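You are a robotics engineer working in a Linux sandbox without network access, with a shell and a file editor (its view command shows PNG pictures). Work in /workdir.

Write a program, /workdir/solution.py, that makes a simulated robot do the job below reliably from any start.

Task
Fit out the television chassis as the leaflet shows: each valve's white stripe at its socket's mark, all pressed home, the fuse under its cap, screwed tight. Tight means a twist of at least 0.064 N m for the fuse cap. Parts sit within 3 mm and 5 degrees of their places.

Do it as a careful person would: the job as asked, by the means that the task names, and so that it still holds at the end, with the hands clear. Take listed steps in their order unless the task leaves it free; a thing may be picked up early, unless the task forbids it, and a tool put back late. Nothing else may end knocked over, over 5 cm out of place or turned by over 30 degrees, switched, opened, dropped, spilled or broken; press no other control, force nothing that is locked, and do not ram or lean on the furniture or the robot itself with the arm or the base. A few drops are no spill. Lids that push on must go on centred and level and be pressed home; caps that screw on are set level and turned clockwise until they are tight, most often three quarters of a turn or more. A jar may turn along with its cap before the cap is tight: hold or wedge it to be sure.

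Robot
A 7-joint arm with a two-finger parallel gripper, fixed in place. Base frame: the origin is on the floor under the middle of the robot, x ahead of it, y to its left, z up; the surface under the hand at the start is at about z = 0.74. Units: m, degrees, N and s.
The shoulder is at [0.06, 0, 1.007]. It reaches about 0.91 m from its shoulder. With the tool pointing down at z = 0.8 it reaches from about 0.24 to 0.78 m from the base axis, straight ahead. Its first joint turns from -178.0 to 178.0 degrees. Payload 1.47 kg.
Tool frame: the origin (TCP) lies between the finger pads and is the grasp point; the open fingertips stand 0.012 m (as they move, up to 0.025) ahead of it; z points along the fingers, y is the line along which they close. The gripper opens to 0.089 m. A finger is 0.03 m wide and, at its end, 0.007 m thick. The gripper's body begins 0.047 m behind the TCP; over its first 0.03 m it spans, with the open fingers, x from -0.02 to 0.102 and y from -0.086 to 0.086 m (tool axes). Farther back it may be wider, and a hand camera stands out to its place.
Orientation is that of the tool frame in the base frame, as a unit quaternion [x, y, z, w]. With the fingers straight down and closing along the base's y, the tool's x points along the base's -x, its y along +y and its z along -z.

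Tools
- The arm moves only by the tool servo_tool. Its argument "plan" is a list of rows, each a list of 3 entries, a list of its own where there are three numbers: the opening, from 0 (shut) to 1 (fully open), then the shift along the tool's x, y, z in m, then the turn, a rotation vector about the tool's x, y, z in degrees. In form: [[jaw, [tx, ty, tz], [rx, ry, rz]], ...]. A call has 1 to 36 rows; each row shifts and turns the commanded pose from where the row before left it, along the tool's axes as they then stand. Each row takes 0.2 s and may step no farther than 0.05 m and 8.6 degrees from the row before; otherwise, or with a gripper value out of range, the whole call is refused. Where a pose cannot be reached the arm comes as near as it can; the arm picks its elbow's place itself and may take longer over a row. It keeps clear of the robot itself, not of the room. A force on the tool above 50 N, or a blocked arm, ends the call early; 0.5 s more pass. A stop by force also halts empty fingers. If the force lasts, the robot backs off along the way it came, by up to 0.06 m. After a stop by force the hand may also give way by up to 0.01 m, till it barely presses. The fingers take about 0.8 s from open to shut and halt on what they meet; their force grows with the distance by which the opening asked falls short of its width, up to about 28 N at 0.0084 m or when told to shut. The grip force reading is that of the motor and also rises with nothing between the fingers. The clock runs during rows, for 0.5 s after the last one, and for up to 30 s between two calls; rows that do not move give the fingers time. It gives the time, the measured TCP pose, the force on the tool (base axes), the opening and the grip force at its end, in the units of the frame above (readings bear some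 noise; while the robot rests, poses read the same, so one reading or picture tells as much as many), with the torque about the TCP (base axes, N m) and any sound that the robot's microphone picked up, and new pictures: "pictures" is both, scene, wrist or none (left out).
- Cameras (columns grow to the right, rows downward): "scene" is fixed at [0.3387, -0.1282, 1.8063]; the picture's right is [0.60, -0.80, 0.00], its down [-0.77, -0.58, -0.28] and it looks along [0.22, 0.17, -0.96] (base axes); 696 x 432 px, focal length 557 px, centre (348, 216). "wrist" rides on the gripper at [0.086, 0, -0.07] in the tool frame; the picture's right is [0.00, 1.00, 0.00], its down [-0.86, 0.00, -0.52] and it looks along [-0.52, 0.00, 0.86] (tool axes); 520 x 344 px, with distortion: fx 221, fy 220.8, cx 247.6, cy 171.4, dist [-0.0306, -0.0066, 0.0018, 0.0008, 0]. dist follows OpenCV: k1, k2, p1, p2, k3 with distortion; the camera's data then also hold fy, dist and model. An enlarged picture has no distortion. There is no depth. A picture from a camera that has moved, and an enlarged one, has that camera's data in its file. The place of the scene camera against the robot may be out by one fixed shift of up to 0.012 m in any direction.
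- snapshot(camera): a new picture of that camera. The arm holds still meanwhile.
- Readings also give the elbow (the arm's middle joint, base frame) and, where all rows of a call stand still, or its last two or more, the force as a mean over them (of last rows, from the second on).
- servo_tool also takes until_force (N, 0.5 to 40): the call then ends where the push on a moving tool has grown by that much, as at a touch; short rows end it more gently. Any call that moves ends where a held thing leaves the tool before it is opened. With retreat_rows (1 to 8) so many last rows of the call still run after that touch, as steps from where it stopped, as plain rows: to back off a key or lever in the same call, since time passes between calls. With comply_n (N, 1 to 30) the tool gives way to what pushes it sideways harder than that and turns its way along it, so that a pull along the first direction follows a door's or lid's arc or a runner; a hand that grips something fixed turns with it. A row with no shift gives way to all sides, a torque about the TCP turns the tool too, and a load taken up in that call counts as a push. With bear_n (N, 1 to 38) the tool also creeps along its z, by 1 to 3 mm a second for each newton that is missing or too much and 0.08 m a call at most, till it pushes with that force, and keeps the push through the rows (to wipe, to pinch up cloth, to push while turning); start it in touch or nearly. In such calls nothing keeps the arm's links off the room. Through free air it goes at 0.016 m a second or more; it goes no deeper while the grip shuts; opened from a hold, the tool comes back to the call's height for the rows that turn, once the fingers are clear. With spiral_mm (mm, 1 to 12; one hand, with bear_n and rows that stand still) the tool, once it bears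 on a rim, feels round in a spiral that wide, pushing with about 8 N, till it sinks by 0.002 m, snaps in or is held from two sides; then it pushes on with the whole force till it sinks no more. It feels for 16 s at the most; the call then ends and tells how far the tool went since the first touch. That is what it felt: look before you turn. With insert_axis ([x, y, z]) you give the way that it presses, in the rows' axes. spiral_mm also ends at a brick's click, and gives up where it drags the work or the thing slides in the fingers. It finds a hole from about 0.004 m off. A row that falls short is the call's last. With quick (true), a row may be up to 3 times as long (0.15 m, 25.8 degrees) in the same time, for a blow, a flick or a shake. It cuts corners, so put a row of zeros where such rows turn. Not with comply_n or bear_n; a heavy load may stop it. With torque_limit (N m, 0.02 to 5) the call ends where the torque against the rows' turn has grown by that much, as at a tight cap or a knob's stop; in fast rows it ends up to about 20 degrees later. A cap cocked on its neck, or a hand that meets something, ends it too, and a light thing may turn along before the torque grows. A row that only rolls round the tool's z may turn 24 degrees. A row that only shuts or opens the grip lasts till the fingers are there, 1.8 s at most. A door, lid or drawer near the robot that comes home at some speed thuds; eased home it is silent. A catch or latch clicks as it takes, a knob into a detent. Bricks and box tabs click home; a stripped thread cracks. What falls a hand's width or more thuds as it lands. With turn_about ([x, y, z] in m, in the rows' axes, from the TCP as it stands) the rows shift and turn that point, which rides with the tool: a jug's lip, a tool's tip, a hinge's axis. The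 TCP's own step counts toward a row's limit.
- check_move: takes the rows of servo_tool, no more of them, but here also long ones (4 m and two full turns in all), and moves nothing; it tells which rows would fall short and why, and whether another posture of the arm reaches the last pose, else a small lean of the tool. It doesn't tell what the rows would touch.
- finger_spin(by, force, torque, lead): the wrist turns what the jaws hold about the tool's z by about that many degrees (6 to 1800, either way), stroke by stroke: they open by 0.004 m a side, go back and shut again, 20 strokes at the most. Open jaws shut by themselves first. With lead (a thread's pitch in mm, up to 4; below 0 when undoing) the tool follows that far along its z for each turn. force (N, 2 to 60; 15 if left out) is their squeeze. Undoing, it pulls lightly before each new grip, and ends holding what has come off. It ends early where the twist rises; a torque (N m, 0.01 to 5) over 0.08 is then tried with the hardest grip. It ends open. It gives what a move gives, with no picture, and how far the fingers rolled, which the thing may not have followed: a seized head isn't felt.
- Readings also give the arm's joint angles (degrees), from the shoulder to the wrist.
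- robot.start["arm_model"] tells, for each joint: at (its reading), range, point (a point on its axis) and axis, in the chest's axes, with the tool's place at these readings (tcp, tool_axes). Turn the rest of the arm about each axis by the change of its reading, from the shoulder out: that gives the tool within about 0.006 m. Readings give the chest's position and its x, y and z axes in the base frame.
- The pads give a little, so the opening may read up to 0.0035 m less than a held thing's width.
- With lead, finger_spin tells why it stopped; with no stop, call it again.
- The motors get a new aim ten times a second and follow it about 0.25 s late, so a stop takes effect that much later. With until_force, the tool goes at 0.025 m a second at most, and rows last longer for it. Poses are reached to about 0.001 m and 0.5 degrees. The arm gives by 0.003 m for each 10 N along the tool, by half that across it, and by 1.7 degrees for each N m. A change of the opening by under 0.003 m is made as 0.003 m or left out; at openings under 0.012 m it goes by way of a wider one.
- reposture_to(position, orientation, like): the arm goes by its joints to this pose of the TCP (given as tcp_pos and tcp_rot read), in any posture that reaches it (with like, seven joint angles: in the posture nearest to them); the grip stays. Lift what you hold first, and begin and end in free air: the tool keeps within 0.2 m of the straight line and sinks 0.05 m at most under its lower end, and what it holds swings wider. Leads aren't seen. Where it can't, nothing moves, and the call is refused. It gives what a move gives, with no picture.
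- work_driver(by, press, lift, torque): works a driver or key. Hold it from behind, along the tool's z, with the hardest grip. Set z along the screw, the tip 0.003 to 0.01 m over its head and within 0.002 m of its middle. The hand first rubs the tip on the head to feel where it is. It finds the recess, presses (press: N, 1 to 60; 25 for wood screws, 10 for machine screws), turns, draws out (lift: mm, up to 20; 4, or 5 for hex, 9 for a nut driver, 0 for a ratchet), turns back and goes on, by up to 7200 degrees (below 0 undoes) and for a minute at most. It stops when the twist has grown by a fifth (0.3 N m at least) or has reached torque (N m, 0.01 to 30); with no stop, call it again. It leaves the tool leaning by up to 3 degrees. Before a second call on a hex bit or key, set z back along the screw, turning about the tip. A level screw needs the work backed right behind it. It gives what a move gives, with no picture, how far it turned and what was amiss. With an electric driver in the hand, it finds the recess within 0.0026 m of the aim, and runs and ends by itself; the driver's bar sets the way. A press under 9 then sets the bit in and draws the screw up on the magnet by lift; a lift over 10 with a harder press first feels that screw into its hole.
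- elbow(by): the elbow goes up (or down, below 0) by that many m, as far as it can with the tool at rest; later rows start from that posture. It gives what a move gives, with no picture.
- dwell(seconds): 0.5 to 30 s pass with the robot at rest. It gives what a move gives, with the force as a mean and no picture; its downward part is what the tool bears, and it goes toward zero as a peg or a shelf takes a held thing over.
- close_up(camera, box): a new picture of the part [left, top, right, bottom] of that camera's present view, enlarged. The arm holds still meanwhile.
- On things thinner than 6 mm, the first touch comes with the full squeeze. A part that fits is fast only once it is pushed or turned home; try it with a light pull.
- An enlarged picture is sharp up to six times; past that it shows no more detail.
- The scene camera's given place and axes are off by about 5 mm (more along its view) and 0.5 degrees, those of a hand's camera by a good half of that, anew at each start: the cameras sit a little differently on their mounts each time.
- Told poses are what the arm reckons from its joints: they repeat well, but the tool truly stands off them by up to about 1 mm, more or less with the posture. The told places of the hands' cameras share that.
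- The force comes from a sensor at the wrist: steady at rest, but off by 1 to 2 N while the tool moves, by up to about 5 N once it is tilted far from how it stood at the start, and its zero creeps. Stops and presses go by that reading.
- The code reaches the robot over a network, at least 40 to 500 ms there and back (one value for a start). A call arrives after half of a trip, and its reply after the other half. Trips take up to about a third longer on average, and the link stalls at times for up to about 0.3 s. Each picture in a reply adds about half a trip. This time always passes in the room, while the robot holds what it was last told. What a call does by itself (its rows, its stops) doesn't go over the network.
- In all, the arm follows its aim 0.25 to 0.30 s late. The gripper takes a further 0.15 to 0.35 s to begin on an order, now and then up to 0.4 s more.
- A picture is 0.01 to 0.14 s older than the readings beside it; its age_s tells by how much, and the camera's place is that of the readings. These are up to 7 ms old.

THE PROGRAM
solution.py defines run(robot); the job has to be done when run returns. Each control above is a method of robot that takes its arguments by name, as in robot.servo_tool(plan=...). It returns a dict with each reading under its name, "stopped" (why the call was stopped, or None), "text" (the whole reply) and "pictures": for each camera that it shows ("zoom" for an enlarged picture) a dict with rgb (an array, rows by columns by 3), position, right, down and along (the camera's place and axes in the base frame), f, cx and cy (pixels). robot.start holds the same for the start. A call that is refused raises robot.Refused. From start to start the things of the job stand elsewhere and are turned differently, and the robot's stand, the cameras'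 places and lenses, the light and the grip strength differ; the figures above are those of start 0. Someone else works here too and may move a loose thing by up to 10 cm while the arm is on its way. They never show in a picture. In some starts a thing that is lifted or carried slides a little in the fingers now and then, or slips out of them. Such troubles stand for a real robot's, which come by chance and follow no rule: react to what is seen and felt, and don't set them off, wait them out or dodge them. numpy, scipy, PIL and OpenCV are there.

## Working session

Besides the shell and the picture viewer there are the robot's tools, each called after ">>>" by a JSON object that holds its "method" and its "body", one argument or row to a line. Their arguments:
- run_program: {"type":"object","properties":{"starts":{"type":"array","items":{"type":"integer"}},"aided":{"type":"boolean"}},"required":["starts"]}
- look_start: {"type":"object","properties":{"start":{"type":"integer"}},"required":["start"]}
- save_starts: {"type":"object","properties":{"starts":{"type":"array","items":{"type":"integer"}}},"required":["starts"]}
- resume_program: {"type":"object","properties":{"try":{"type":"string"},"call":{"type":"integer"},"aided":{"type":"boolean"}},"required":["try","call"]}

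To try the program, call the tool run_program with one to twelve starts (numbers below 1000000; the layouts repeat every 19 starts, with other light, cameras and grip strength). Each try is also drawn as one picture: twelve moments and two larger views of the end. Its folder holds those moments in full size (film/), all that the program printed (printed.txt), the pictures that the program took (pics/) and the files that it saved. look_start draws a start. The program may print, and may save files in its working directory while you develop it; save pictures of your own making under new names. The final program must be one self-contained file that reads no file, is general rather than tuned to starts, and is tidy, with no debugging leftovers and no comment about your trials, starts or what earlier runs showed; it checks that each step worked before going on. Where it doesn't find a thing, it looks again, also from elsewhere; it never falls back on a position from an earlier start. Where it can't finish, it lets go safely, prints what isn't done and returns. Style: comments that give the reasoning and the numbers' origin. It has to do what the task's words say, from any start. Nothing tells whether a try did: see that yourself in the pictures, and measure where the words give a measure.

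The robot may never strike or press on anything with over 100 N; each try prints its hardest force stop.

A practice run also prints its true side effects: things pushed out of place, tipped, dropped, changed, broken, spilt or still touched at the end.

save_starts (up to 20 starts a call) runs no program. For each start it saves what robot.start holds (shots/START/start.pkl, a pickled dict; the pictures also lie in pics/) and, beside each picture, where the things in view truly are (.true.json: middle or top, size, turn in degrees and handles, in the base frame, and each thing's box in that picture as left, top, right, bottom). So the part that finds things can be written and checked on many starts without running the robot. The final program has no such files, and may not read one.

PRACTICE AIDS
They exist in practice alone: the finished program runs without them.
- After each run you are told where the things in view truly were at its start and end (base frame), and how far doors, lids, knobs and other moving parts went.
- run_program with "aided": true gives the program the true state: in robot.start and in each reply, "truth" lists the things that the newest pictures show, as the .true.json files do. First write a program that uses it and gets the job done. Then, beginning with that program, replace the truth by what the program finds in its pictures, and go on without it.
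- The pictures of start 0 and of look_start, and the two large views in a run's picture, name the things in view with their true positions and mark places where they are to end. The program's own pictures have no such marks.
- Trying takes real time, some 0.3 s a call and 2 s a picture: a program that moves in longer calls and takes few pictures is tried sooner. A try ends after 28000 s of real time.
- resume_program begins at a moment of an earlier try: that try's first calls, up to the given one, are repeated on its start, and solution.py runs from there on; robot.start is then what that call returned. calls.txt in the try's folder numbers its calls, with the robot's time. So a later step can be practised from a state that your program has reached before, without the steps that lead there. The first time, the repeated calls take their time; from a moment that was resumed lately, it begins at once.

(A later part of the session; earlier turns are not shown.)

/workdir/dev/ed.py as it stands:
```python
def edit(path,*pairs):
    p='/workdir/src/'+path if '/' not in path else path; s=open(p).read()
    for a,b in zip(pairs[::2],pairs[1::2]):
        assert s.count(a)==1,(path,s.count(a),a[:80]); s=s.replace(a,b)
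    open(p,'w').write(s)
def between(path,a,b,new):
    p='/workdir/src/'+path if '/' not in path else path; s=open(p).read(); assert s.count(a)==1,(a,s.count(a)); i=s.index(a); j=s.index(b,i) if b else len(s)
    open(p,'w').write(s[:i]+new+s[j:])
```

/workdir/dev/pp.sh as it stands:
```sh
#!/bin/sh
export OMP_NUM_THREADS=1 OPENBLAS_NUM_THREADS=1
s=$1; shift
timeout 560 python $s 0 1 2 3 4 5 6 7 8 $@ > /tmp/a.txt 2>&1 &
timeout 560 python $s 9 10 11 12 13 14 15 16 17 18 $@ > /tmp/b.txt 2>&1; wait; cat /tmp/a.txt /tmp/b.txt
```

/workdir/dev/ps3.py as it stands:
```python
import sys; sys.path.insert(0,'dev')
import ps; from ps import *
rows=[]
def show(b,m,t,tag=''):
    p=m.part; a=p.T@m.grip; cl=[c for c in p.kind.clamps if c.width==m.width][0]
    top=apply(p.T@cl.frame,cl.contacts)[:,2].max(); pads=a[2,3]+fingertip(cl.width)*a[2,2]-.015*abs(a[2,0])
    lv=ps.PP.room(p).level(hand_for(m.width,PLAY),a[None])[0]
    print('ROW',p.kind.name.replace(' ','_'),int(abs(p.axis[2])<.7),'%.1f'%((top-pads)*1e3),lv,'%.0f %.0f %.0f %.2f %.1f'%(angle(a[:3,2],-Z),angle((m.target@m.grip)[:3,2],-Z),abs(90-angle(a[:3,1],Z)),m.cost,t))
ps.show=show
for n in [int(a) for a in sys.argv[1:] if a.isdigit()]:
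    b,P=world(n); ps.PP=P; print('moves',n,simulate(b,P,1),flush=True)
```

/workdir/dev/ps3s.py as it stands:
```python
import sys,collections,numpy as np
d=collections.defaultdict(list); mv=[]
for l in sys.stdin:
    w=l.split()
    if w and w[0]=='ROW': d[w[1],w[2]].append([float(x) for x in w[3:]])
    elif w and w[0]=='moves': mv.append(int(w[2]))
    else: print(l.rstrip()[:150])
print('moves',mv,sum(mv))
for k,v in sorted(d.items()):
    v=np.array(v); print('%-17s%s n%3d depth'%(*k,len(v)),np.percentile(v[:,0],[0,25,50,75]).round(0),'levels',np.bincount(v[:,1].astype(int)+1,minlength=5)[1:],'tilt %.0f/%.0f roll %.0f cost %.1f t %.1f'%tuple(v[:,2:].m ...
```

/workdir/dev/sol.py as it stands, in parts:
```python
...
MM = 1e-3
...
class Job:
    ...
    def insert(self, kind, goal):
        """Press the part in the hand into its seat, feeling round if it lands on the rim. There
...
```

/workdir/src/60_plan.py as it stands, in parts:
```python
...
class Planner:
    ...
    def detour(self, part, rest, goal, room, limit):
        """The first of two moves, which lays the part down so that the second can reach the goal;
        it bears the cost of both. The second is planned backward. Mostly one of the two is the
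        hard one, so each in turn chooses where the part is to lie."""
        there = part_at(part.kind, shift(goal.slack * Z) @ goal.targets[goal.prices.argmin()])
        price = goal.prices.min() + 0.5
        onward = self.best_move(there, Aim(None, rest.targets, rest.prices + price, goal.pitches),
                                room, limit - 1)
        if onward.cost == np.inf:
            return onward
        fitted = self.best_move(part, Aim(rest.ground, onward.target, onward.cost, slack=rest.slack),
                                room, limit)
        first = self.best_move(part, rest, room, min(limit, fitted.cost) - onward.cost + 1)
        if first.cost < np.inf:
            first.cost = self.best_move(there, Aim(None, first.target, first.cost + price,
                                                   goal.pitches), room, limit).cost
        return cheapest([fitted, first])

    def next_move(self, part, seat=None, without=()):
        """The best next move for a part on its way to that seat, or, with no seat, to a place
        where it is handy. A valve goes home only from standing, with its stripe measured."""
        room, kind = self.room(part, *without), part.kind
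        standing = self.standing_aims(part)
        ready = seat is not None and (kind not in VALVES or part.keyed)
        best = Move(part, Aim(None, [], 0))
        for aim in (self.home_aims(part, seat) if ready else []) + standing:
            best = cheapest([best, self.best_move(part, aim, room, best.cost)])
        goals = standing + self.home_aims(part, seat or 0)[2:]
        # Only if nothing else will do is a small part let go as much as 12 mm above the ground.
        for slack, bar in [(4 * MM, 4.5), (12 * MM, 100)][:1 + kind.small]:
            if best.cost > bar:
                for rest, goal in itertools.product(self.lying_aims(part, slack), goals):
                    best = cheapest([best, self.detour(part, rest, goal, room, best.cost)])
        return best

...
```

```bash
cd /workdir; cat > /tmp/e8.py <<'EOF'
import sys; sys.path.insert(0,'dev')
from ed import *
edit('60_plan.py','price = goal.prices.min() + 0.5','price = goal.prices.min() + 1.2','[(4 * MM, 4.5), (12 * MM, 100)]','[(4 * MM, 5), (12 * MM, 100)]')
EOF
python3 /tmp/e8.py; ./build.sh; dev/pp.sh dev/ps3.py | python3 dev/ps3s.py | grep -v " 0 n"
```

```text
  NONE voltage selector(690.1,-309.5,749.5|t61 a49 r0.00) r 0.702 6s
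  shove (array([ 730.54, -302.1 ,  770.6 ]), np.float64(12.000000000000018), array([-45.4 , -12.16,   0.  ])) 1s
moves [26, 23, 23, 29, 27, 26, 29, 29, 25, 26, 25, 26, 23, 27, 26, 25, 24, 23, 23] 485
fat_valve        1 n 27 depth [ 3. 12. 15. 16.] levels [ 0 26  1  0] tilt 30/38 roll 7 cost 5.6 t 0.9
fuse_cap         1 n  4 depth [ 9.  9.  9. 10.] levels [1 3 0 0] tilt 17/73 roll 0 cost 5.0 t 3.0
screening_can    1 n 65 depth [ 7. 15. 16. 17.] levels [ 3 60  2  0] tilt 26/50 roll 2 cost 3.8 t 0.7
short_valve      1 n 40 depth [ 5. 10. 11. 13.] levels [ 4 36  0  0] tilt 28/56 roll 6 cost 4.5 t 0.7
tall_valve       1 n 10 depth [ 7.  9. 12. 13.] levels [3 7 0 0] tilt 32/56 roll 8 cost 5.1 t 1.0
top_cap          1 n  4 depth [6. 7. 7. 7.] levels [1 3 0 0] tilt 7/66 roll 1 cost 6.7 t 7.5
voltage_selector 1 n 32 depth [ 6.  8.  8. 10.] levels [ 8 24  0  0] tilt 41/21 roll 1 cost 7.3 t 2.5
```

>>> {"method": "run_program", "body": {
  "starts": [29,30,48,53,3],
  "aided": true
}}

```text
start 29: the program ran to its end; ended at 2319 s after 1634 calls; force stops 0; side effects: none; picture: runs/028_start29/film.png
truly, at the start (base frame, m): short valve middle [0.466, 0.166, 0.762], turned 105.0 degrees; short valve middle [0.564, 0.382, 0.754], turned 83.0 degrees; short valve middle [0.624, 0.21, 0.783], turned -30.0 degrees; short valve middle [0.491, 0.438, 0.754], turned 66.0 degrees; tall valve middle [0.56, 0.21, 0.794], turned -140.0 degrees; tall valve middle [0.648, 0.329, 0.763], turned -96.0 degrees; fat valve middle [0.743, 0.333, 0.761], turned -18.0 degrees; screening can middle [0.562, -0.237, 0.784], turned -90.0 degrees; screening can middle [0.554, -0.388, 0.767], turned -88.0 degrees; screening can middle [0.705, -0.095, 0.767], turned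 155.0 degrees; screening can middle [0.697, -0.237, 0.784], turned -90.0 degrees; valve top cap middle [0.718, -0.326, 0.756], turned -139.0 degrees; round knob middle [0.656, -0.286, 0.757], turned -96.0 degrees; round knob middle [0.547, -0.288, 0.757], turned -174.0 degrees; voltage selector middle [0.588, -0.291, 0.755], turned -110.0 degrees; fuse cap middle [0.492, -0.358, 0.759], turned 90.0 degrees
truly, at the end (base frame, m): short valve middle [0.564, -0.101, 0.818], turned -90.0 degrees; short valve middle [0.564, 0.035, 0.818], turned -89.0 degrees; short valve middle [0.564, -0.167, 0.818], turned -90.0 degrees; short valve middle [0.564, -0.033, 0.818], turned -90.0 degrees; tall valve middle [0.632, -0.167, 0.83], turned -90.0 degrees; tall valve middle [0.632, -0.101, 0.83], turned -90.0 degrees; fat valve middle [0.632, -0.015, 0.834], turned -91.0 degrees; screening can middle [0.564, -0.101, 0.821], turned -10.0 degrees; screening can middle [0.564, 0.035, 0.821], turned 0.0 degrees; screening can middle [0.564, -0.167, 0.821], turned -34.0 degrees; screening can middle [0.564, -0.033, 0.821], turned -68.0 degrees; valve top cap middle [0.632, -0.015, 0.882], turned -158.0 degrees; round knob middle [0.5, -0.085, 0.798], turned -24.0 degrees; round knob middle [0.5, -0.16, 0.798], turned -156.0 degrees; voltage selector middle [0.5, 0.035, 0.8], turned 90.0 degrees; fuse cap middle [0.511, 0.11, 0.811], turned 137.0 degrees
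troubles: the knob has gone
mem 575 MB real 1423 s, clock 2318, calls 1634, pics 343, undone 0

start 30: the program ran to its end; ended at 2456 s after 1690 calls; force stops 0; side effects: none; picture: runs/028_start30/film.png
truly, at the start (base frame, m): short valve middle [0.496, 0.31, 0.783], turned -90.0 degrees; short valve middle [0.56, 0.38, 0.783], turned -90.0 degrees; short valve middle [0.624, 0.31, 0.783], turned -30.0 degrees; short valve middle [0.504, 0.434, 0.762], turned -86.0 degrees; tall valve middle [0.56, 0.31, 0.794], turned -140.0 degrees; tall valve middle [0.66, 0.524, 0.755], turned -111.0 degrees; fat valve middle [0.71, 0.465, 0.762], turned 32.0 degrees; screening can middle [0.494, -0.165, 0.767], turned -9.0 degrees; screening can middle [0.562, -0.268, 0.767], turned 87.0 degrees; screening can middle [0.712, -0.081, 0.767], turned -139.0 degrees; screening can middle [0.709, 0.049, 0.767], turned 173.0 degrees; valve top cap middle [0.679, -0.16, 0.756], turned 37.0 degrees; round knob middle [0.733, -0.217, 0.756], turned -171.0 degrees; round knob middle [0.669, -0.309, 0.749], turned 81.0 degrees; voltage selector middle [0.663, -0.199, 0.755], turned 5.0 degrees; fuse cap middle [0.467, -0.218, 0.759], turned 54.0 degrees
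truly, at the end (base frame, m): short valve middle [0.564, -0.067, 0.819], turned -91.0 degrees; short valve middle [0.564, -0.001, 0.819], turned -90.0 degrees; short valve middle [0.564, 0.067, 0.819], turned -89.0 degrees; short valve middle [0.564, 0.135, 0.818], turned -91.0 degrees; tall valve middle [0.632, -0.067, 0.83], turned -90.0 degrees; tall valve middle [0.632, -0.001, 0.83], turned -90.0 degrees; fat valve middle [0.632, 0.085, 0.834], turned -90.0 degrees; screening can middle [0.564, 0.067, 0.821], turned -35.0 degrees; screening can middle [0.564, 0.135, 0.821], turned -1.0 degrees; screening can middle [0.564, -0.001, 0.821], turned -1.0 degrees; screening can middle [0.564, -0.067, 0.821], turned 38.0 degrees; valve top cap middle [0.632, 0.085, 0.882], turned 2.0 degrees; round knob middle [0.5, 0.015, 0.798], turned -115.0 degrees; round knob middle [0.5, -0.06, 0.798], turned 154.0 degrees; voltage selector middle [0.5, 0.135, 0.8], turned 90.0 degrees; fuse cap middle [0.511, 0.21, 0.811], turned 118.0 degrees
troubles: 
mem 602 MB real 1356 s, clock 2455, calls 1690, pics 357, undone 0

start 48: the program ran to its end; ended at 2737 s after 1599 calls; force stops 0; side effects: none; picture: runs/028_start48/film.png
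truly, at the start (base frame, m): cartridge fuse middle [0.687, -0.36, 0.764], turned -90.0 degrees; short valve middle [0.466, 0.167, 0.762], turned 105.0 degrees; short valve middle [0.564, 0.382, 0.754], turned 83.0 degrees; short valve middle [0.624, 0.21, 0.783], turned -30.0 degrees; short valve middle [0.491, 0.438, 0.754], turned 66.0 degrees; tall valve middle [0.56, 0.21, 0.794], turned -140.0 degrees; tall valve middle [0.648, 0.329, 0.763], turned -96.0 degrees; fat valve middle [0.743, 0.334, 0.761], turned -18.0 degrees; screening can middle [0.562, -0.237, 0.784], turned -90.0 degrees; screening can middle [0.554, -0.387, 0.767], turned -88.0 degrees; screening can middle [0.705, -0.095, 0.767], turned 155.0 degrees; screening can middle [0.697, -0.237, 0.784], turned -90.0 degrees; valve top cap middle [0.718, -0.326, 0.756], turned -139.0 degrees; round knob middle [0.656, -0.286, 0.757], turned -96.0 degrees; round knob middle [0.547, -0.288, 0.757], turned -174.0 degrees; voltage selector middle [0.588, -0.29, 0.755], turned -110.0 degrees
truly, at the end (base frame, m): short valve middle [0.564, -0.1, 0.819], turned -89.0 degrees; short valve middle [0.564, 0.036, 0.819], turned -89.0 degrees; short valve middle [0.564, -0.166, 0.819], turned -91.0 degrees; short valve middle [0.564, -0.032, 0.819], turned -88.0 degrees; tall valve middle [0.632, -0.166, 0.83], turned -90.0 degrees; tall valve middle [0.632, -0.1, 0.83], turned -90.0 degrees; fat valve middle [0.632, -0.014, 0.834], turned -89.0 degrees; screening can middle [0.564, -0.166, 0.821], turned -3.0 degrees; screening can middle [0.564, 0.036, 0.821], turned -1.0 degrees; screening can middle [0.564, -0.032, 0.821], turned -50.0 degrees; screening can middle [0.564, -0.1, 0.821], turned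 -97.0 degrees; valve top cap middle [0.632, -0.014, 0.882], turned -155.0 degrees; round knob middle [0.5, -0.084, 0.798], turned -93.0 degrees; round knob middle [0.5, -0.159, 0.798], turned -163.0 degrees; voltage selector middle [0.5, 0.036, 0.8], turned 90.0 degrees; fuse cap middle [0.511, 0.111, 0.811], turned 155.0 degrees
troubles: 
mem 500 MB real 1424 s, clock 2736, calls 1599, pics 339, undone 0

start 53: the program ran to its end; ended at 2764 s after 1538 calls; force stops 0; side effects: none; picture: runs/028_start53/film.png
truly, at the start (base frame, m): short valve middle [0.496, 0.21, 0.783], turned -90.0 degrees; short valve middle [0.605, 0.397, 0.754], turned -132.0 degrees; short valve middle [0.624, 0.21, 0.783], turned -30.0 degrees; short valve middle [0.431, 0.247, 0.754], turned 173.0 degrees; tall valve middle [0.56, 0.21, 0.794], turned -140.0 degrees; tall valve middle [0.624, 0.28, 0.794], turned -90.0 degrees; fat valve middle [0.688, 0.28, 0.799], turned -90.0 degrees; screening can middle [0.562, -0.237, 0.784], turned -90.0 degrees; screening can middle [0.614, -0.419, 0.759], turned -98.0 degrees; screening can middle [0.712, -0.171, 0.767], turned 15.0 degrees; screening can middle [0.668, -0.236, 0.767], turned 111.0 degrees; valve top cap middle [0.722, -0.325, 0.756], turned 116.0 degrees; round knob middle [0.451, -0.226, 0.755], turned 86.0 degrees; round knob middle [0.636, -0.306, 0.757], turned -96.0 degrees; voltage selector middle [0.543, -0.358, 0.755], turned -53.0 degrees; fuse cap middle [0.492, -0.358, 0.759], turned 90.0 degrees
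truly, at the end (base frame, m): short valve middle [0.564, -0.166, 0.818], turned -89.0 degrees; short valve middle [0.564, 0.036, 0.819], turned -90.0 degrees; short valve middle [0.564, -0.1, 0.819], turned -90.0 degrees; short valve middle [0.564, -0.032, 0.819], turned -90.0 degrees; tall valve middle [0.632, -0.166, 0.83], turned -90.0 degrees; tall valve middle [0.632, -0.1, 0.83], turned -90.0 degrees; fat valve middle [0.632, -0.014, 0.834], turned -89.0 degrees; screening can middle [0.564, -0.166, 0.821], turned -12.0 degrees; screening can middle [0.564, 0.036, 0.821], turned -19.0 degrees; screening can middle [0.564, -0.1, 0.821], turned -45.0 degrees; screening can middle [0.564, -0.032, 0.821], turned -44.0 degrees; valve top cap middle [0.632, -0.014, 0.882], turned 106.0 degrees; round knob middle [0.5, -0.159, 0.798], turned -45.0 degrees; round knob middle [0.5, -0.084, 0.798], turned -40.0 degrees; voltage selector middle [0.5, 0.036, 0.8], turned -90.0 degrees; fuse cap middle [0.511, 0.111, 0.811], turned 156.0 degrees
troubles: the voltage selector has left the finger
mem 533 MB real 1467 s, clock 2763, calls 1538, pics 335, undone 0

start 3: the program ran to its end; ended at 2413 s after 1763 calls; force stops 0; side effects: none; picture: runs/028_start3/film.png
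truly, at the start (base frame, m): cartridge fuse middle [0.687, -0.26, 0.764], turned -90.0 degrees; short valve middle [0.496, 0.31, 0.783], turned -90.0 degrees; short valve middle [0.528, 0.435, 0.762], turned 74.0 degrees; short valve middle [0.624, 0.31, 0.783], turned -30.0 degrees; short valve middle [0.475, 0.464, 0.758], turned 80.0 degrees; tall valve middle [0.56, 0.31, 0.794], turned -140.0 degrees; tall valve middle [0.626, 0.459, 0.759], turned 11.0 degrees; fat valve middle [0.748, 0.405, 0.758], turned -2.0 degrees; screening can middle [0.545, -0.203, 0.767], turned -178.0 degrees; screening can middle [0.579, -0.306, 0.764], turned -90.0 degrees; screening can middle [0.707, 0.022, 0.767], turned -39.0 degrees; screening can middle [0.676, -0.134, 0.767], turned -105.0 degrees; valve top cap middle [0.763, -0.194, 0.748], turned -23.0 degrees; round knob middle [0.614, -0.214, 0.757], turned -113.0 degrees; round knob middle [0.666, -0.304, 0.749], turned 144.0 degrees; voltage selector middle [0.726, -0.278, 0.755], turned -84.0 degrees
truly, at the end (base frame, m): short valve middle [0.564, -0.066, 0.819], turned -88.0 degrees; short valve middle [0.564, 0.136, 0.819], turned -90.0 degrees; short valve middle [0.564, 0.0, 0.819], turned -90.0 degrees; short valve middle [0.564, 0.068, 0.819], turned -87.0 degrees; tall valve middle [0.632, -0.066, 0.83], turned -90.0 degrees; tall valve middle [0.632, -0.001, 0.83], turned -90.0 degrees; fat valve middle [0.632, 0.086, 0.834], turned -91.0 degrees; screening can middle [0.564, 0.0, 0.821], turned -12.0 degrees; screening can middle [0.564, 0.136, 0.821], turned -5.0 degrees; screening can middle [0.564, -0.066, 0.821], turned 46.0 degrees; screening can middle [0.564, 0.068, 0.821], turned 171.0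 degrees; valve top cap middle [0.632, 0.086, 0.882], turned -24.0 degrees; round knob middle [0.5, -0.059, 0.798], turned -29.0 degrees; round knob middle [0.5, 0.016, 0.798], turned -117.0 degrees; voltage selector middle [0.5, 0.136, 0.8], turned 90.0 degrees; fuse cap middle [0.511, 0.211, 0.811], turned -77.0 degrees
troubles: the knob has left the fingers
mem 571 MB real 1352 s, clock 2413, calls 1763, pics 379, undone 0
```

```bash
cd /workdir && cat build.sh && wc -l src/*.py && cat src/10_head.py src/20_model.py
```

```text
#!/bin/sh
# dev/sol.py = the plain program; solution.py = with the development trace unless "final" is given
cd /workdir; cat src/*.py > dev/sol.py
if [ "$1" = final ]; then cp dev/sol.py solution.py; else cat dev/sol.py dev/trace.py > solution.py; fi
   195 src/10_head.py
   328 src/20_model.py
   320 src/30_vision.py
   394 src/40_bench.py
   198 src/50_space.py
   410 src/60_plan.py
   169 src/70_arm.py
   165 src/75_scout.py
   373 src/80_job.py
  2552 total
"""Fit out the television chassis in the order of its leaflet.

The program keeps a model of the bench: every fixture and part is a rigid shape with a pose.
Poses come from the wrist camera alone, by fitting the shapes' edges to several pictures.
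Grasps and paths are checked against that model. Each part is looked at, picked up, looked at
in the hand, pressed home by force readings, and looked at again. A part that cannot go
straight to its place is first set down in a better pose.

Lengths are in metres and angles in degrees, except in the shape tables, which are in mm.
"""
import collections
import contextlib
import copy
import functools
import itertools

import cv2
import numpy as np
from scipy.ndimage import binary_dilation
from scipy.spatial.transform import Rotation

MM = 1e-3
X, Y, Z = np.eye(3)


class Trouble(Exception):
    """A step did not work. The caller lets go safely, looks again and tries anew."""


# ---------------------------------------------------------------------------------------------
# Geometry
# ---------------------------------------------------------------------------------------------

def norm(v):
    return np.linalg.norm(v, axis=-1)


def unit(v):
    v = np.asarray(v, float)
    return v / np.maximum(norm(v), 1e-12)[..., None]


def dot(a, b):
    return np.einsum("...i,...i->...", a, b)


def cross(a, b):
    """Like np.cross, but several times faster on small arrays."""
    a, b = np.asarray(a), np.asarray(b)
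    return a[..., [1, 2, 0]] * b[..., [2, 0, 1]] - a[..., [2, 0, 1]] * b[..., [1, 2, 0]]


def rotation(vector):
    """Rotation matrices of rotation vectors (radians)."""
    vector = np.asarray(vector, float)
    return Rotation.from_rotvec(vector.reshape(-1, 3)).as_matrix().reshape(vector.shape + (3,))


def rotation_vector(R):
    return Rotation.from_matrix(R.reshape(-1, 3, 3)).as_rotvec().reshape(R.shape[:-1])


def turn(axis, degrees):
    return rotation(np.radians(degrees)[..., None] * axis)


def swing(a, b):
    """The shortest rotation that takes the direction a to b."""
    return rotation(unit(cross(a, b)) * np.radians(angle(a, b))[..., None])


def angle(a, b):
    return np.degrees(np.arccos(np.clip(dot(unit(a), unit(b)), -1, 1)))


def azimuth(v):
    return np.degrees(np.arctan2(v[..., 1], v[..., 0]))


def heading(degrees):
    return turn(Z, degrees)[..., 0]


def wrap(degrees):
    return (degrees + 180) % 360 - 180


def grid(*axes):
    """All combinations of the values, one to a row."""
    return np.stack(np.meshgrid(*axes, indexing="ij"), -1).reshape(-1, len(axes))


def pose(R, p):
    """4 x 4 poses from rotations and positions; batches broadcast."""
    R, p = np.asarray(R), np.asarray(p)
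    T = np.zeros(np.broadcast_shapes(R.shape[:-2], p.shape[:-1]) + (4, 4))
    T[..., :3, :3], T[..., :3, 3], T[..., 3, 3] = R, p, 1
    return T


def shift(p):
    return pose(np.eye(3), p)


def inverse(T):
    R = np.swapaxes(T[..., :3, :3], -1, -2)
    return pose(R, -(R @ T[..., :3, 3:])[..., 0])


def apply(T, points):
    """Points (n, 3) under poses (..., 4, 4), giving (..., n, 3)."""
    return np.atleast_2d(points) @ np.swapaxes(T[..., :3, :3], -1, -2) + T[..., None, :3, 3]


def nudge(T, move, spin, about):
    """The pose T turned by the rotation vector spin about a point, then moved."""
    R = rotation(spin)
    return pose(R, about + move - R @ about) @ T


class Solids:
    """A set of boxes and cylinders; each is a pose, three half sizes and a flag for round."""

    def __init__(self, poses, half, round_):
        self.poses = np.reshape(poses, (-1, 4, 4))
        self.half = np.reshape(half, (-1, 3))
        self.round = np.asarray(round_, bool)

    @staticmethod
    def join(sets):
        return Solids(*(np.concatenate(column) for column in
                        zip(*((s.poses, s.half, s.round) for s in sets))))

    def placed(self, T):
        return Solids(T @ self.poses, self.half, self.round)

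    def only(self, keep):
        return Solids(self.poses[keep], self.half[keep], self.round[keep])

    def outlines(self):
        """Sixteen points round each solid, whose hull encloses it."""
        octagon = heading(np.arange(22.5, 360, 45)) * 1.08
        ring = np.where(self.round[:, None, None], octagon, np.sign(octagon))
        return apply(self.poses, np.concatenate([ring - Z, ring + Z], 1) * self.half[:, None])

    def skin(self, spacing):
        """Points all over the surfaces."""
        found = []
        for T, half, round_ in zip(self.poses, self.half, self.round):
            cube = grid(*(np.linspace(-1, 1, int(2 * h / spacing) + 2) for h in half))
            cube = cube[np.abs(cube).max(1) == 1]
            if round_:
                cube[:, :2] = unit(cube[:, :2]) * np.abs(cube[:, :2]).max(1, keepdims=True)
            found.append(apply(T, cube * half))
        return np.concatenate(found)

    def distances(self, points):
        """Signed distance of each point (n, 3) from each solid, as (solids, n)."""
        local = np.abs(apply(inverse(self.poses), points))
        over = local - self.half[:, None]
        over[self.round, :, :2] = (np.hypot(local[self.round, :, 0], local[self.round, :, 1])
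                                   - self.half[self.round, :1])[..., None] * [1, 0] - [0, 1]
        outside = np.maximum(over, 0)
        deepest = np.maximum(np.maximum(over[..., 0], over[..., 1]), over[..., 2])
        return np.sqrt(dot(outside, outside)) + np.minimum(deepest, 0)

    def near(self, points, radius):
        return self.only(self.distances(points).min(1) < radius)

    def hide(self, points, eye, own=False):
        """Which points a solid hides from the eye. Solids are shrunk by 1 mm so that they do
        not hide their own faces. A shape's own solids only enclose it, so one that holds the
        point is looked through."""
        if not len(points) or not len(self.half):
            return np.zeros(len(points), bool)
        half = np.maximum(self.half - MM, 0.2 * MM)[:, None]
        back = inverse(self.poses)
        start = apply(back, points)
        ray = apply(back, eye) - start + 1e-12
        ends = (-half - start) / ray, (half - start) / ray
        enter, leave = np.minimum(*ends).max(-1), np.maximum(*ends).min(-1)
        a, b = dot(ray[..., :2], ray[..., :2]), dot(ray[..., :2], start[..., :2])
        c = dot(start[..., :2], start[..., :2]) - half[..., 0] ** 2
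        root = np.sqrt(np.maximum(b * b - a * c, 0))
        enter = np.where(self.round[:, None], np.maximum(enter, (-b - root) / a), enter)
        leave = np.where(self.round[:, None], np.minimum(leave, (-b + root) / a), leave)
        return ((0 < (enter if own else leave)) & (enter < leave) & (enter < 1)).any(0)

    def top(self, points, floor, inset=0.0):
        """Height of the highest upright solid over each point, or floor where there is none."""
        local = np.abs(apply(inverse(self.poses), points))
        over = (local[..., :2] <= self.half[:, None, :2] - inset).all(-1)
        return np.where(over, (self.poses[:, 2, 3] + self.half[:, 2])[:, None], floor).max(0)


# ---------------------------------------------------------------------------------------------
# The kit: colours and shapes
# ---------------------------------------------------------------------------------------------

# Mean and spread of log(red / green), log(blue / green) and log brightness, measured in
# pictures against the chassis's grey and the light nearby, so that cast and shadows drop out.
# Shiny surfaces have several rows, as they mirror lamp, room or mat.
COLOURS = (
    ("table", (0.06, -0.075, 0.05), (0.022, 0.022, 0.15)),
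    ("mat", (-0.29, -0.11, -0.65), (0.04, 0.03, 0.25)),
    ("wood", (0.20, -0.22, -0.03), (0.04, 0.05, 0.18)),
    ("chassis", (0.0, 0.0, 0.08), (0.012, 0.015, 0.15)),
    ("metal", (0.0, 0.095, 0.50), (0.025, 0.022, 0.30)),
    ("metal", (0.03, 0.075, 0.12), (0.028, 0.04, 0.18)),
    ("metal", (-0.07, 0.01, -0.35), (0.06, 0.04, 0.20)),
    ("mirror", (0.0, 0.09, -0.46), (0.025, 0.07, 0.20)),
    ("mirror", (-0.03, 0.11, -0.05), (0.02, 0.028, 0.36)),
    ("glass", (0.0, 0.07, -0.69), (0.028, 0.046, 0.37)),
    ("glass", (0.02, -0.04, -0.52), (0.03, 0.05, 0.36)),
    ("black", (0.02, 0.08, -0.85), (0.03, 0.04, 0.35)),
    ("brown", (0.45, -0.22, -0.57), (0.08, 0.11, 0.30)),
    ("red", (1.0, 0.02, -0.55), (0.18, 0.05, 0.25)),
    ("blue", (-0.29, 0.62, -0.33), (0.07, 0.08, 0.20)),
    ("cream", (0.07, -0.14, 0.33), (0.02, 0.025, 0.20)),
    ("gold", (0.23, -0.52, -0.12), (0.05, 0.09, 0.30)),
    ("white", (0.03, 0.02, 0.35), (0.025, 0.025, 0.20)),
)
COLOUR_NAMES = list(dict.fromkeys(row[0] for row in COLOURS))
GROUNDS = 4  # the first four colours are what parts lie on


class Shape:
    """A rigid shape as the camera and the planner need it. Built in mm, kept in m.

    edges:  point, tangent, the normals of the two faces that meet there, and whether the edge
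            is sharp (seen whenever one face is) or smooth (seen only as part of the outline)
    paint:  point, normal, area and colour of patches of the surface
    solids: boxes and cylinders that enclose it
    """
    FACETS = 32  # round things as 32-gons are true to 0.1 mm

    def __init__(self, spacing=4):
        self.spacing = spacing
        self.edges, self.paint = np.zeros((0, 13)), np.zeros((0, 8))
        self.solids = Solids([], [], [])

    def add_edges(self, points, tangent, face, other_face, sharp):
        columns = np.broadcast_arrays(points * MM, tangent, face, other_face)
        rows = np.concatenate(columns, -1).reshape(-1, 12)
        self.edges = np.r_[self.edges, np.c_[rows, np.full(len(rows), sharp)]]

    def add_paint(self, points, normal, area, colour):
        rows = np.concatenate(np.broadcast_arrays(points * MM, normal), -1).reshape(-1, 6)
        extra = [area / len(rows), COLOUR_NAMES.index(colour)]
        self.paint = np.r_[self.paint, np.c_[rows, np.tile(extra, (len(rows), 1))]]

    def between(self, a, b, spacing):
        count = max(1, round(float(norm(np.subtract(b, a))) / spacing))
        return np.linspace(a, b, 2 * count + 1)[1::2]

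    def solid(self, low, high, round_=False):
        low, high = np.array(low) * MM, np.array(high) * MM
        self.solids = Solids.join([self.solids,
                                   Solids(shift((low + high) / 2), abs(high - low) / 2, [round_])])
        return self

    def rod(self, radius, bottom, top, at=(0, 0)):
        return self.solid((at[0] - radius, at[1] - radius, bottom),
                          (at[0] + radius, at[1] + radius, top), True)

    def lathe(self, *profile, at=(0, 0)):
        """A surface of revolution. The profile runs outward and upward; each entry is radius,
        height, whether that ring is sharp, and the colour from there to the next ring."""
        def revolve(r, z, count, phase=0.0):
            return heading((np.arange(count) + phase) * 360 / count) * r + z * Z

        centre = np.array([*at, 0])
        rings = np.array([entry[:2] for entry in profile], float)
        slopes = unit(np.diff(rings, axis=0))
        normals = np.c_[slopes[:, 1], -slopes[:, 0]]
        for k, (r, z, sharp, colour) in enumerate(profile):
            count = int(np.clip(2 * np.pi * r / 2.5, 12, self.FACETS))
            if r > 0 and sharp is not None:
                sides = normals[max(k - 1, 0)], normals[min(k, len(normals) - 1)]
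                self.add_edges(centre + revolve(r, z, count), cross(Z, revolve(1, 0, count)),
                               revolve(*sides[0], count), revolve(*sides[1], count), sharp)
            if k == len(normals):
                break
            length = norm(rings[k + 1] - rings[k])
            if abs(slopes[k, 1]) > 0.3 and length > 2.5:
                for r, z in self.between(rings[k], rings[k + 1], self.spacing):
                    self.add_edges(centre + revolve(r, z, self.FACETS),
                                   revolve(*slopes[k], self.FACETS),
                                   revolve(*normals[k], self.FACETS, -0.5),
                                   revolve(*normals[k], self.FACETS, 0.5), False)
            if colour:
                bands = self.between(rings[k], rings[k + 1], 2 * self.spacing)
                for n, (r, z) in enumerate(bands):
                    count = 10 if r > 6 else 5
                    self.add_paint(centre + revolve(r, z, count, n / 2),
                                   revolve(*normals[k], count, n / 2),
                                   2 * np.pi * r * length / len(bands), colour)
        return self

    def ring(self, radius, height, at=(0, 0)):
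        """A circle drawn on a face that looks up."""
        return self.lathe((radius, height, True, None), (0, height, None, None), at=at)

    def label(self, low, high, height):
        """A rectangle drawn on a face that looks up."""
        corners = [np.array([x, y, height]) for x, y in
                   (low, (high[0], low[1]), high, (low[0], high[1]))]
        for a, b in zip(corners, corners[1:] + corners[:1]):
            self.add_edges(self.between(a, b, 2), unit(b - a), Z, Z, True)
        return self

    def box(self, low, high, colour=None, bevel=0.0, sharp=True):
        """A box; the outline of a bevelled one lies a little inside its corners."""
        centre, half = np.add(low, high) / 2, np.subtract(high, low) / 2
        for along, u, v in ((X, Y, Z), (Y, Z, X), (Z, X, Y)):
            for a, b in itertools.product((u, -u), (v, -v)):
                middle, reach = centre + (a + b) * (half - 0.2 * bevel), along * (half - bevel)
                self.add_edges(self.between(middle - reach, middle + reach, self.spacing),
                               along, a, b, sharp)
            spots = [self.between(-w * half, w * half, 2 * self.spacing) for w in (u, v)]
            for face in (along, -along) if colour else ():
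                self.add_paint(centre + face * half + spots[0][:, None] + spots[1], face,
                               4 * (u @ half) * (v @ half), colour)
        return self.solid(low, high)


def valve(base, radius, shoulder, top):
    """A valve; height 0 is the underside of its base, below which the spigot reaches 12 mm."""
    glass = [(13.5, 21, None, "glass"), (radius, 28, False, "glass")] if radius > 15 else \
        [(radius, 21, None, "glass")]
    return (Shape()
            .lathe((0, 0, None, None), (14.3, 0, True, base), (14.3, 20, True, None),
                   (13.5, 21, None, None))
            .lathe(*glass, (radius - 0.2, shoulder, False, "mirror"),
                   (0.82 * radius, top - 3.4, False, "mirror"),
                   (0.4 * radius, top, False, "mirror"), (0, top, None, None))
            .rod(4, -12, 0).rod(14.5, 0, 21).rod(radius, 25 if radius > 15 else 21, top - 3)
            .rod(0.8 * radius, top - 3, top))


def cup(colour, radius, height, chamfer, bore, hole=0):
    """A cap or can, open below, perhaps with a hole in its top."""
    return (Shape(min(4, height / 6))
            .lathe((0, 0, None, None), (bore, 0, True, colour), (radius, 0, True, colour),
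                   (radius, height - chamfer, False, colour),
                   (radius - chamfer, height, True, colour), (hole, height, True, None))
            .rod(radius, 0, height))


def selector():
    shape = Shape(3).box((-7, -14, 0), (7, 14, 20), "blue", 2, False)
    for pin in ((0, -8), (0, 8)):
        shape.rod(2, -10, 0, pin).lathe((0, -10, None, None), (1.2, -10, False, None),
                                        (2, -8.8, False, "gold"), (2, 0, None, None), at=pin)
    return shape


class Clamp:
    """A way for the pads to close on a part: along the y of a frame in it, to that width. They
    may touch it on lines at these x of the frame, from z = low to high. pitches are the angles
    about that y from which the tool may come."""

    def __init__(self, width, low, high, lines=(0,), frame=np.eye(4), pitches=None):
        self.width, self.frame = width * MM, frame
        self.contacts = grid(lines, [0], np.arange(low, high)) * MM
        self.step = 2.5 * MM if high - low < 35 else 5 * MM
        self.pitches = pitches or np.arange(-180, 180, 3 * self.step / MM)


def endwise(height):
    """The frame of a clamp that closes on a part's ends, which lie round that height."""
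    return pose(turn(X, 90), height * MM * Z)


class Kind:
    """A kind of part.

    clamps:  ways to hold it, the usual one first
    mouth:   how far above its pressed place it would land on the rim of its seat
    snaps:   whether it is a push fit, which is heard to snap in at 14 to 20 N
    loose:   how far above its pressed place it stands by itself
    ring:    radius and height of a circle that shows on one end only, if colours do not tell
    """

    def __init__(self, name, shape, count, clamps, mouth, snaps=True, loose=0.0, ring=None):
        self.name, self.shape, self.count, self.clamps = name, shape, count, clamps
        self.mouth, self.snaps, self.loose = mouth * MM, snaps, loose * MM
        self.ring = ring and Shape().lathe(
            *[(ring[0], ring[1], True, None), (0, ring[1], None, None)] if ring[1] else
            [(0, 0, None, None), (ring[0], 0, True, None)])
        solids, self.width = shape.solids, clamps[0].width
        self.bottom = (solids.poses[:, 2, 3] - solids.half[:, 2]).min()
        self.top = (solids.poses[:, 2, 3] + solids.half[:, 2]).max()
        self.middle = (self.bottom + self.top) / 2 * Z
        self.size = np.hypot((self.top - self.bottom) / 2, solids.half[:, :2].max())
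        self.small = self.size < 0.025


# Sizes are measured in close-ups, heights of seats by touch.
SPIGOT = Clamp(8, -12, -1)
TALL = Kind("tall valve", valve("brown", 14.5, 68, 77), 2, [Clamp(29, 2, 68), SPIGOT], 12)
SHORT = Kind("short valve", valve("black", 13.5, 46, 55), 4, [Clamp(28.5, 2, 46), SPIGOT], 12)
FAT = Kind("fat valve", valve("red", 19, 68, 77.5).rod(4, 77, 86).lathe(
    (4, 78, None, "white"), (4, 85, False, "white"), (3.2, 86, True, "white"),
    (0, 86, None, None)), 1, [Clamp(38, 28, 68), SPIGOT], 12)
CAN = Kind("screening can", cup("metal", 18.7, 73, 1.6, 18, hole=7.8), 4,
           [Clamp(38, 2, 71), Clamp(73, -6, 12, frame=endwise(36.5), pitches=[0])], 11.5,
           ring=(7.8, 73))
TOP_CAP = Kind("top cap", cup("white", 9, 16, 1.2, 5.2), 1, [Clamp(18, 0, 15)], 9.3,
               loose=3, ring=(5.2, 0))
FUSE_CAP = Kind("fuse cap", cup("red", 10.9, 22, 0.7, 8.2), 1, [Clamp(22, 0, 21)], 8,
                snaps=False, loose=3.5, ring=(8.2, 0))
KNOB = Kind("knob", Shape(3).lathe(
    (0, 0, None, None), (3.5, 0, True, "cream"), (15, 0, True, "cream"),
    (15, 16, False, "cream"), (14.2, 17, True, "cream"), (7, 19.5, True, "gold"),
    (0, 19.5, None, None)).rod(15, 0, 17).rod(10, 17, 19), 2, [Clamp(30, 0, 16)], 14,
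    loose=1.5, ring=(7, 19.5))
FUSE = Kind("fuse", Shape(2).lathe(
    (0, 0, None, "white"), (3.15, 0, True, None), (3.15, 6, None, "white"), (3.15, 26, None, None),
    (3.15, 32, True, "white"), (0, 32, None, None)).rod(3.15, 0, 32), 1, [Clamp(6.3, 0, 32)], 22,
    snaps=False, loose=8)
SELECTOR = Kind("voltage selector", selector(), 1, [
    Clamp(28, 1.5, 19, lines=(-4, 0, 4)), Clamp(30, -8, 9, frame=endwise(5)),
    Clamp(14, 1.5, 19, lines=(-9, 0, 9), frame=pose(turn(Z, 90), 0 * Z))], 9.7, loose=5)
VALVES = (TALL, FAT, SHORT)
KINDS = (*VALVES, CAN, TOP_CAP, FUSE_CAP, KNOB, FUSE, SELECTOR)

# The chassis's frame: the middle of its top, x toward the back row, so that the marks lie
# toward -x of their sockets. Seats are (x, y, height of the seated part's underside).
SEATS = {
    TALL: [(66, -145, 12), (66, -79, 12)],
    FAT: [(66, 7, 12)],
    SHORT: [(-2, y, 12) for y in (-145, -79, -11, 57)],
    CAN: [(-2, y, 0.5) for y in (-145, -79, -11, 57)],
    TOP_CAP: [(66, 7, 88.9)],
    SELECTOR: [(-66, 57, 11)],
    FUSE: [(-55, 132, 1)],
    FUSE_CAP: [(-55, 132, 15.3)],
    KNOB: [(-66, -138, 3.5), (-66, -63, 3.5)],
}
CHASSIS_HEIGHT, MAT_HEIGHT, WOOD_HEIGHT = 37 * MM, 8 * MM, 14 * MM
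RACK_HOLES = grid((-95, -31, 33, 97), (-35, 35), [0])
RACK_LEDGES = grid((-63, 1, 65), (-45, 45), [0])  # free flat places near an edge
CHASSIS_LEDGES = [(-76, -100, 0), (-76, -20, 0), (-76, 10, 0), (-76, 97, 0), (-35, -150, 0)]
FUSE_HOLES = grid((-31, 31), [0], [-14])  # the block has one; which end is not known beforehand


def chassis_shape():
    shape = Shape(15).box((-95, -167, -37), (95, 167, 0), bevel=2.5, sharp=False)
    shape.box((35, 82, 0), (75, 157, 57.5)).solid((20, 97, 0), (90, 142, 50))  # transformer
    shape.spacing = 4
    for kind, colour in ((TALL, "brown"), (FAT, "red"), (SHORT, "black")):
        for x, y, _ in SEATS[kind]:
            shape.rod(16, 0, 12, (x, y)).lathe(
                (16.1, 0, True, colour), (16.1, 11, False, None), (15, 12, None, colour),
                (5.5, 12, None, None), at=(x, y))
            shape.label((x - 15, y - 1.7), (x - 10.6, y + 1.7), 12.2)
            shape.label((x - 27.5, y - 1.6), (x - 19.4, y + 1.6), 0.2)
    x, y, _ = SEATS[SELECTOR][0]
    shape.box((x - 11, y - 18, 0), (x + 11, y + 18, 11))
    shape.ring(2.3, 11, (x, y - 8)).ring(2.3, 11, (x, y + 8))
    at = SEATS[FUSE][0][:2]
    shape.rod(11, 0, 17, at).rod(7.3, 17, 23, at).ring(3.55, 20.8, at).lathe(
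        (11, 0, True, "black"), (11, 15.8, False, "black"), (7.3, 15.8, None, None), at=at)
    for x, y, _ in SEATS[KNOB]:
        shape.rod(8, 0, 3, (x, y)).rod(3, 3, 17, (x, y)).lathe(
            (3, 4, None, None), (3, 14, None, None), at=(x, y))
    for x, y in grid((-88, -40, 32), (-158, -110, -45, 25, 85)):
        shape.add_paint(np.array([x, y, 0]), Z, 800, "chassis")
    return shape


def rack_shape():
    shape = Shape(10).box((-125, -65, -14), (125, 65, 0))
    for hole in RACK_HOLES:
        shape.ring(10.25, 0, hole[:2])
    return shape


CHASSIS, RACK = chassis_shape(), rack_shape()
MAT = Shape(20).box((-135, -365, -8), (135, 365, 0))
BLOCK = Shape(6).box((-50, -23, -14), (50, 23, 0))
TABLE = Shape().solid((-450, -1200, -100), (800, 1200, 0))
# The leaflet is an A3 board on a wedge. Its frame: the middle of its lower edge, x up the board.
LEAFLET = Shape(15).box((0, -210, -3), (300, 210, 0)).solid((0, -210, -250), (300, 210, 0))
LEAFLET_SLOPE = 60
LEAFLET_CORNERS = np.array([(x, y, z) for x, z in ((0, 0), (300, 0), (95, -165))
                            for y in (-212, 212)]) * MM


class Body:
    """A shape at a pose. For a part, kind is set, and seat once it has been put there."""

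    def __init__(self, shape, T, kind=None):
        self.shape, self.T, self.kind = shape, T, kind
        self.seat, self.rating, self.keyed = None, 0, False

    @property
    def axis(self):
        return self.T[:3, 2]

    @property
    def middle(self):
        return apply(self.T, self.kind.middle if self.kind else np.zeros(3))[0]

    @property
    def solids(self):
        return self.shape.solids.placed(self.T)

    def flipped(self):
        """The same part with its ends exchanged."""
        centre = np.average(self.shape.paint[:, 2], weights=self.shape.paint[:, 6])
        return part_at(self.kind, self.T @ pose(turn(Y, 180), 2 * centre * Z))


def part_at(kind, T):
    return Body(kind.shape, T, kind)


def solids_of(bodies):
    return Solids.join([TABLE.solids.only([])] + [body.solids for body in bodies])
```

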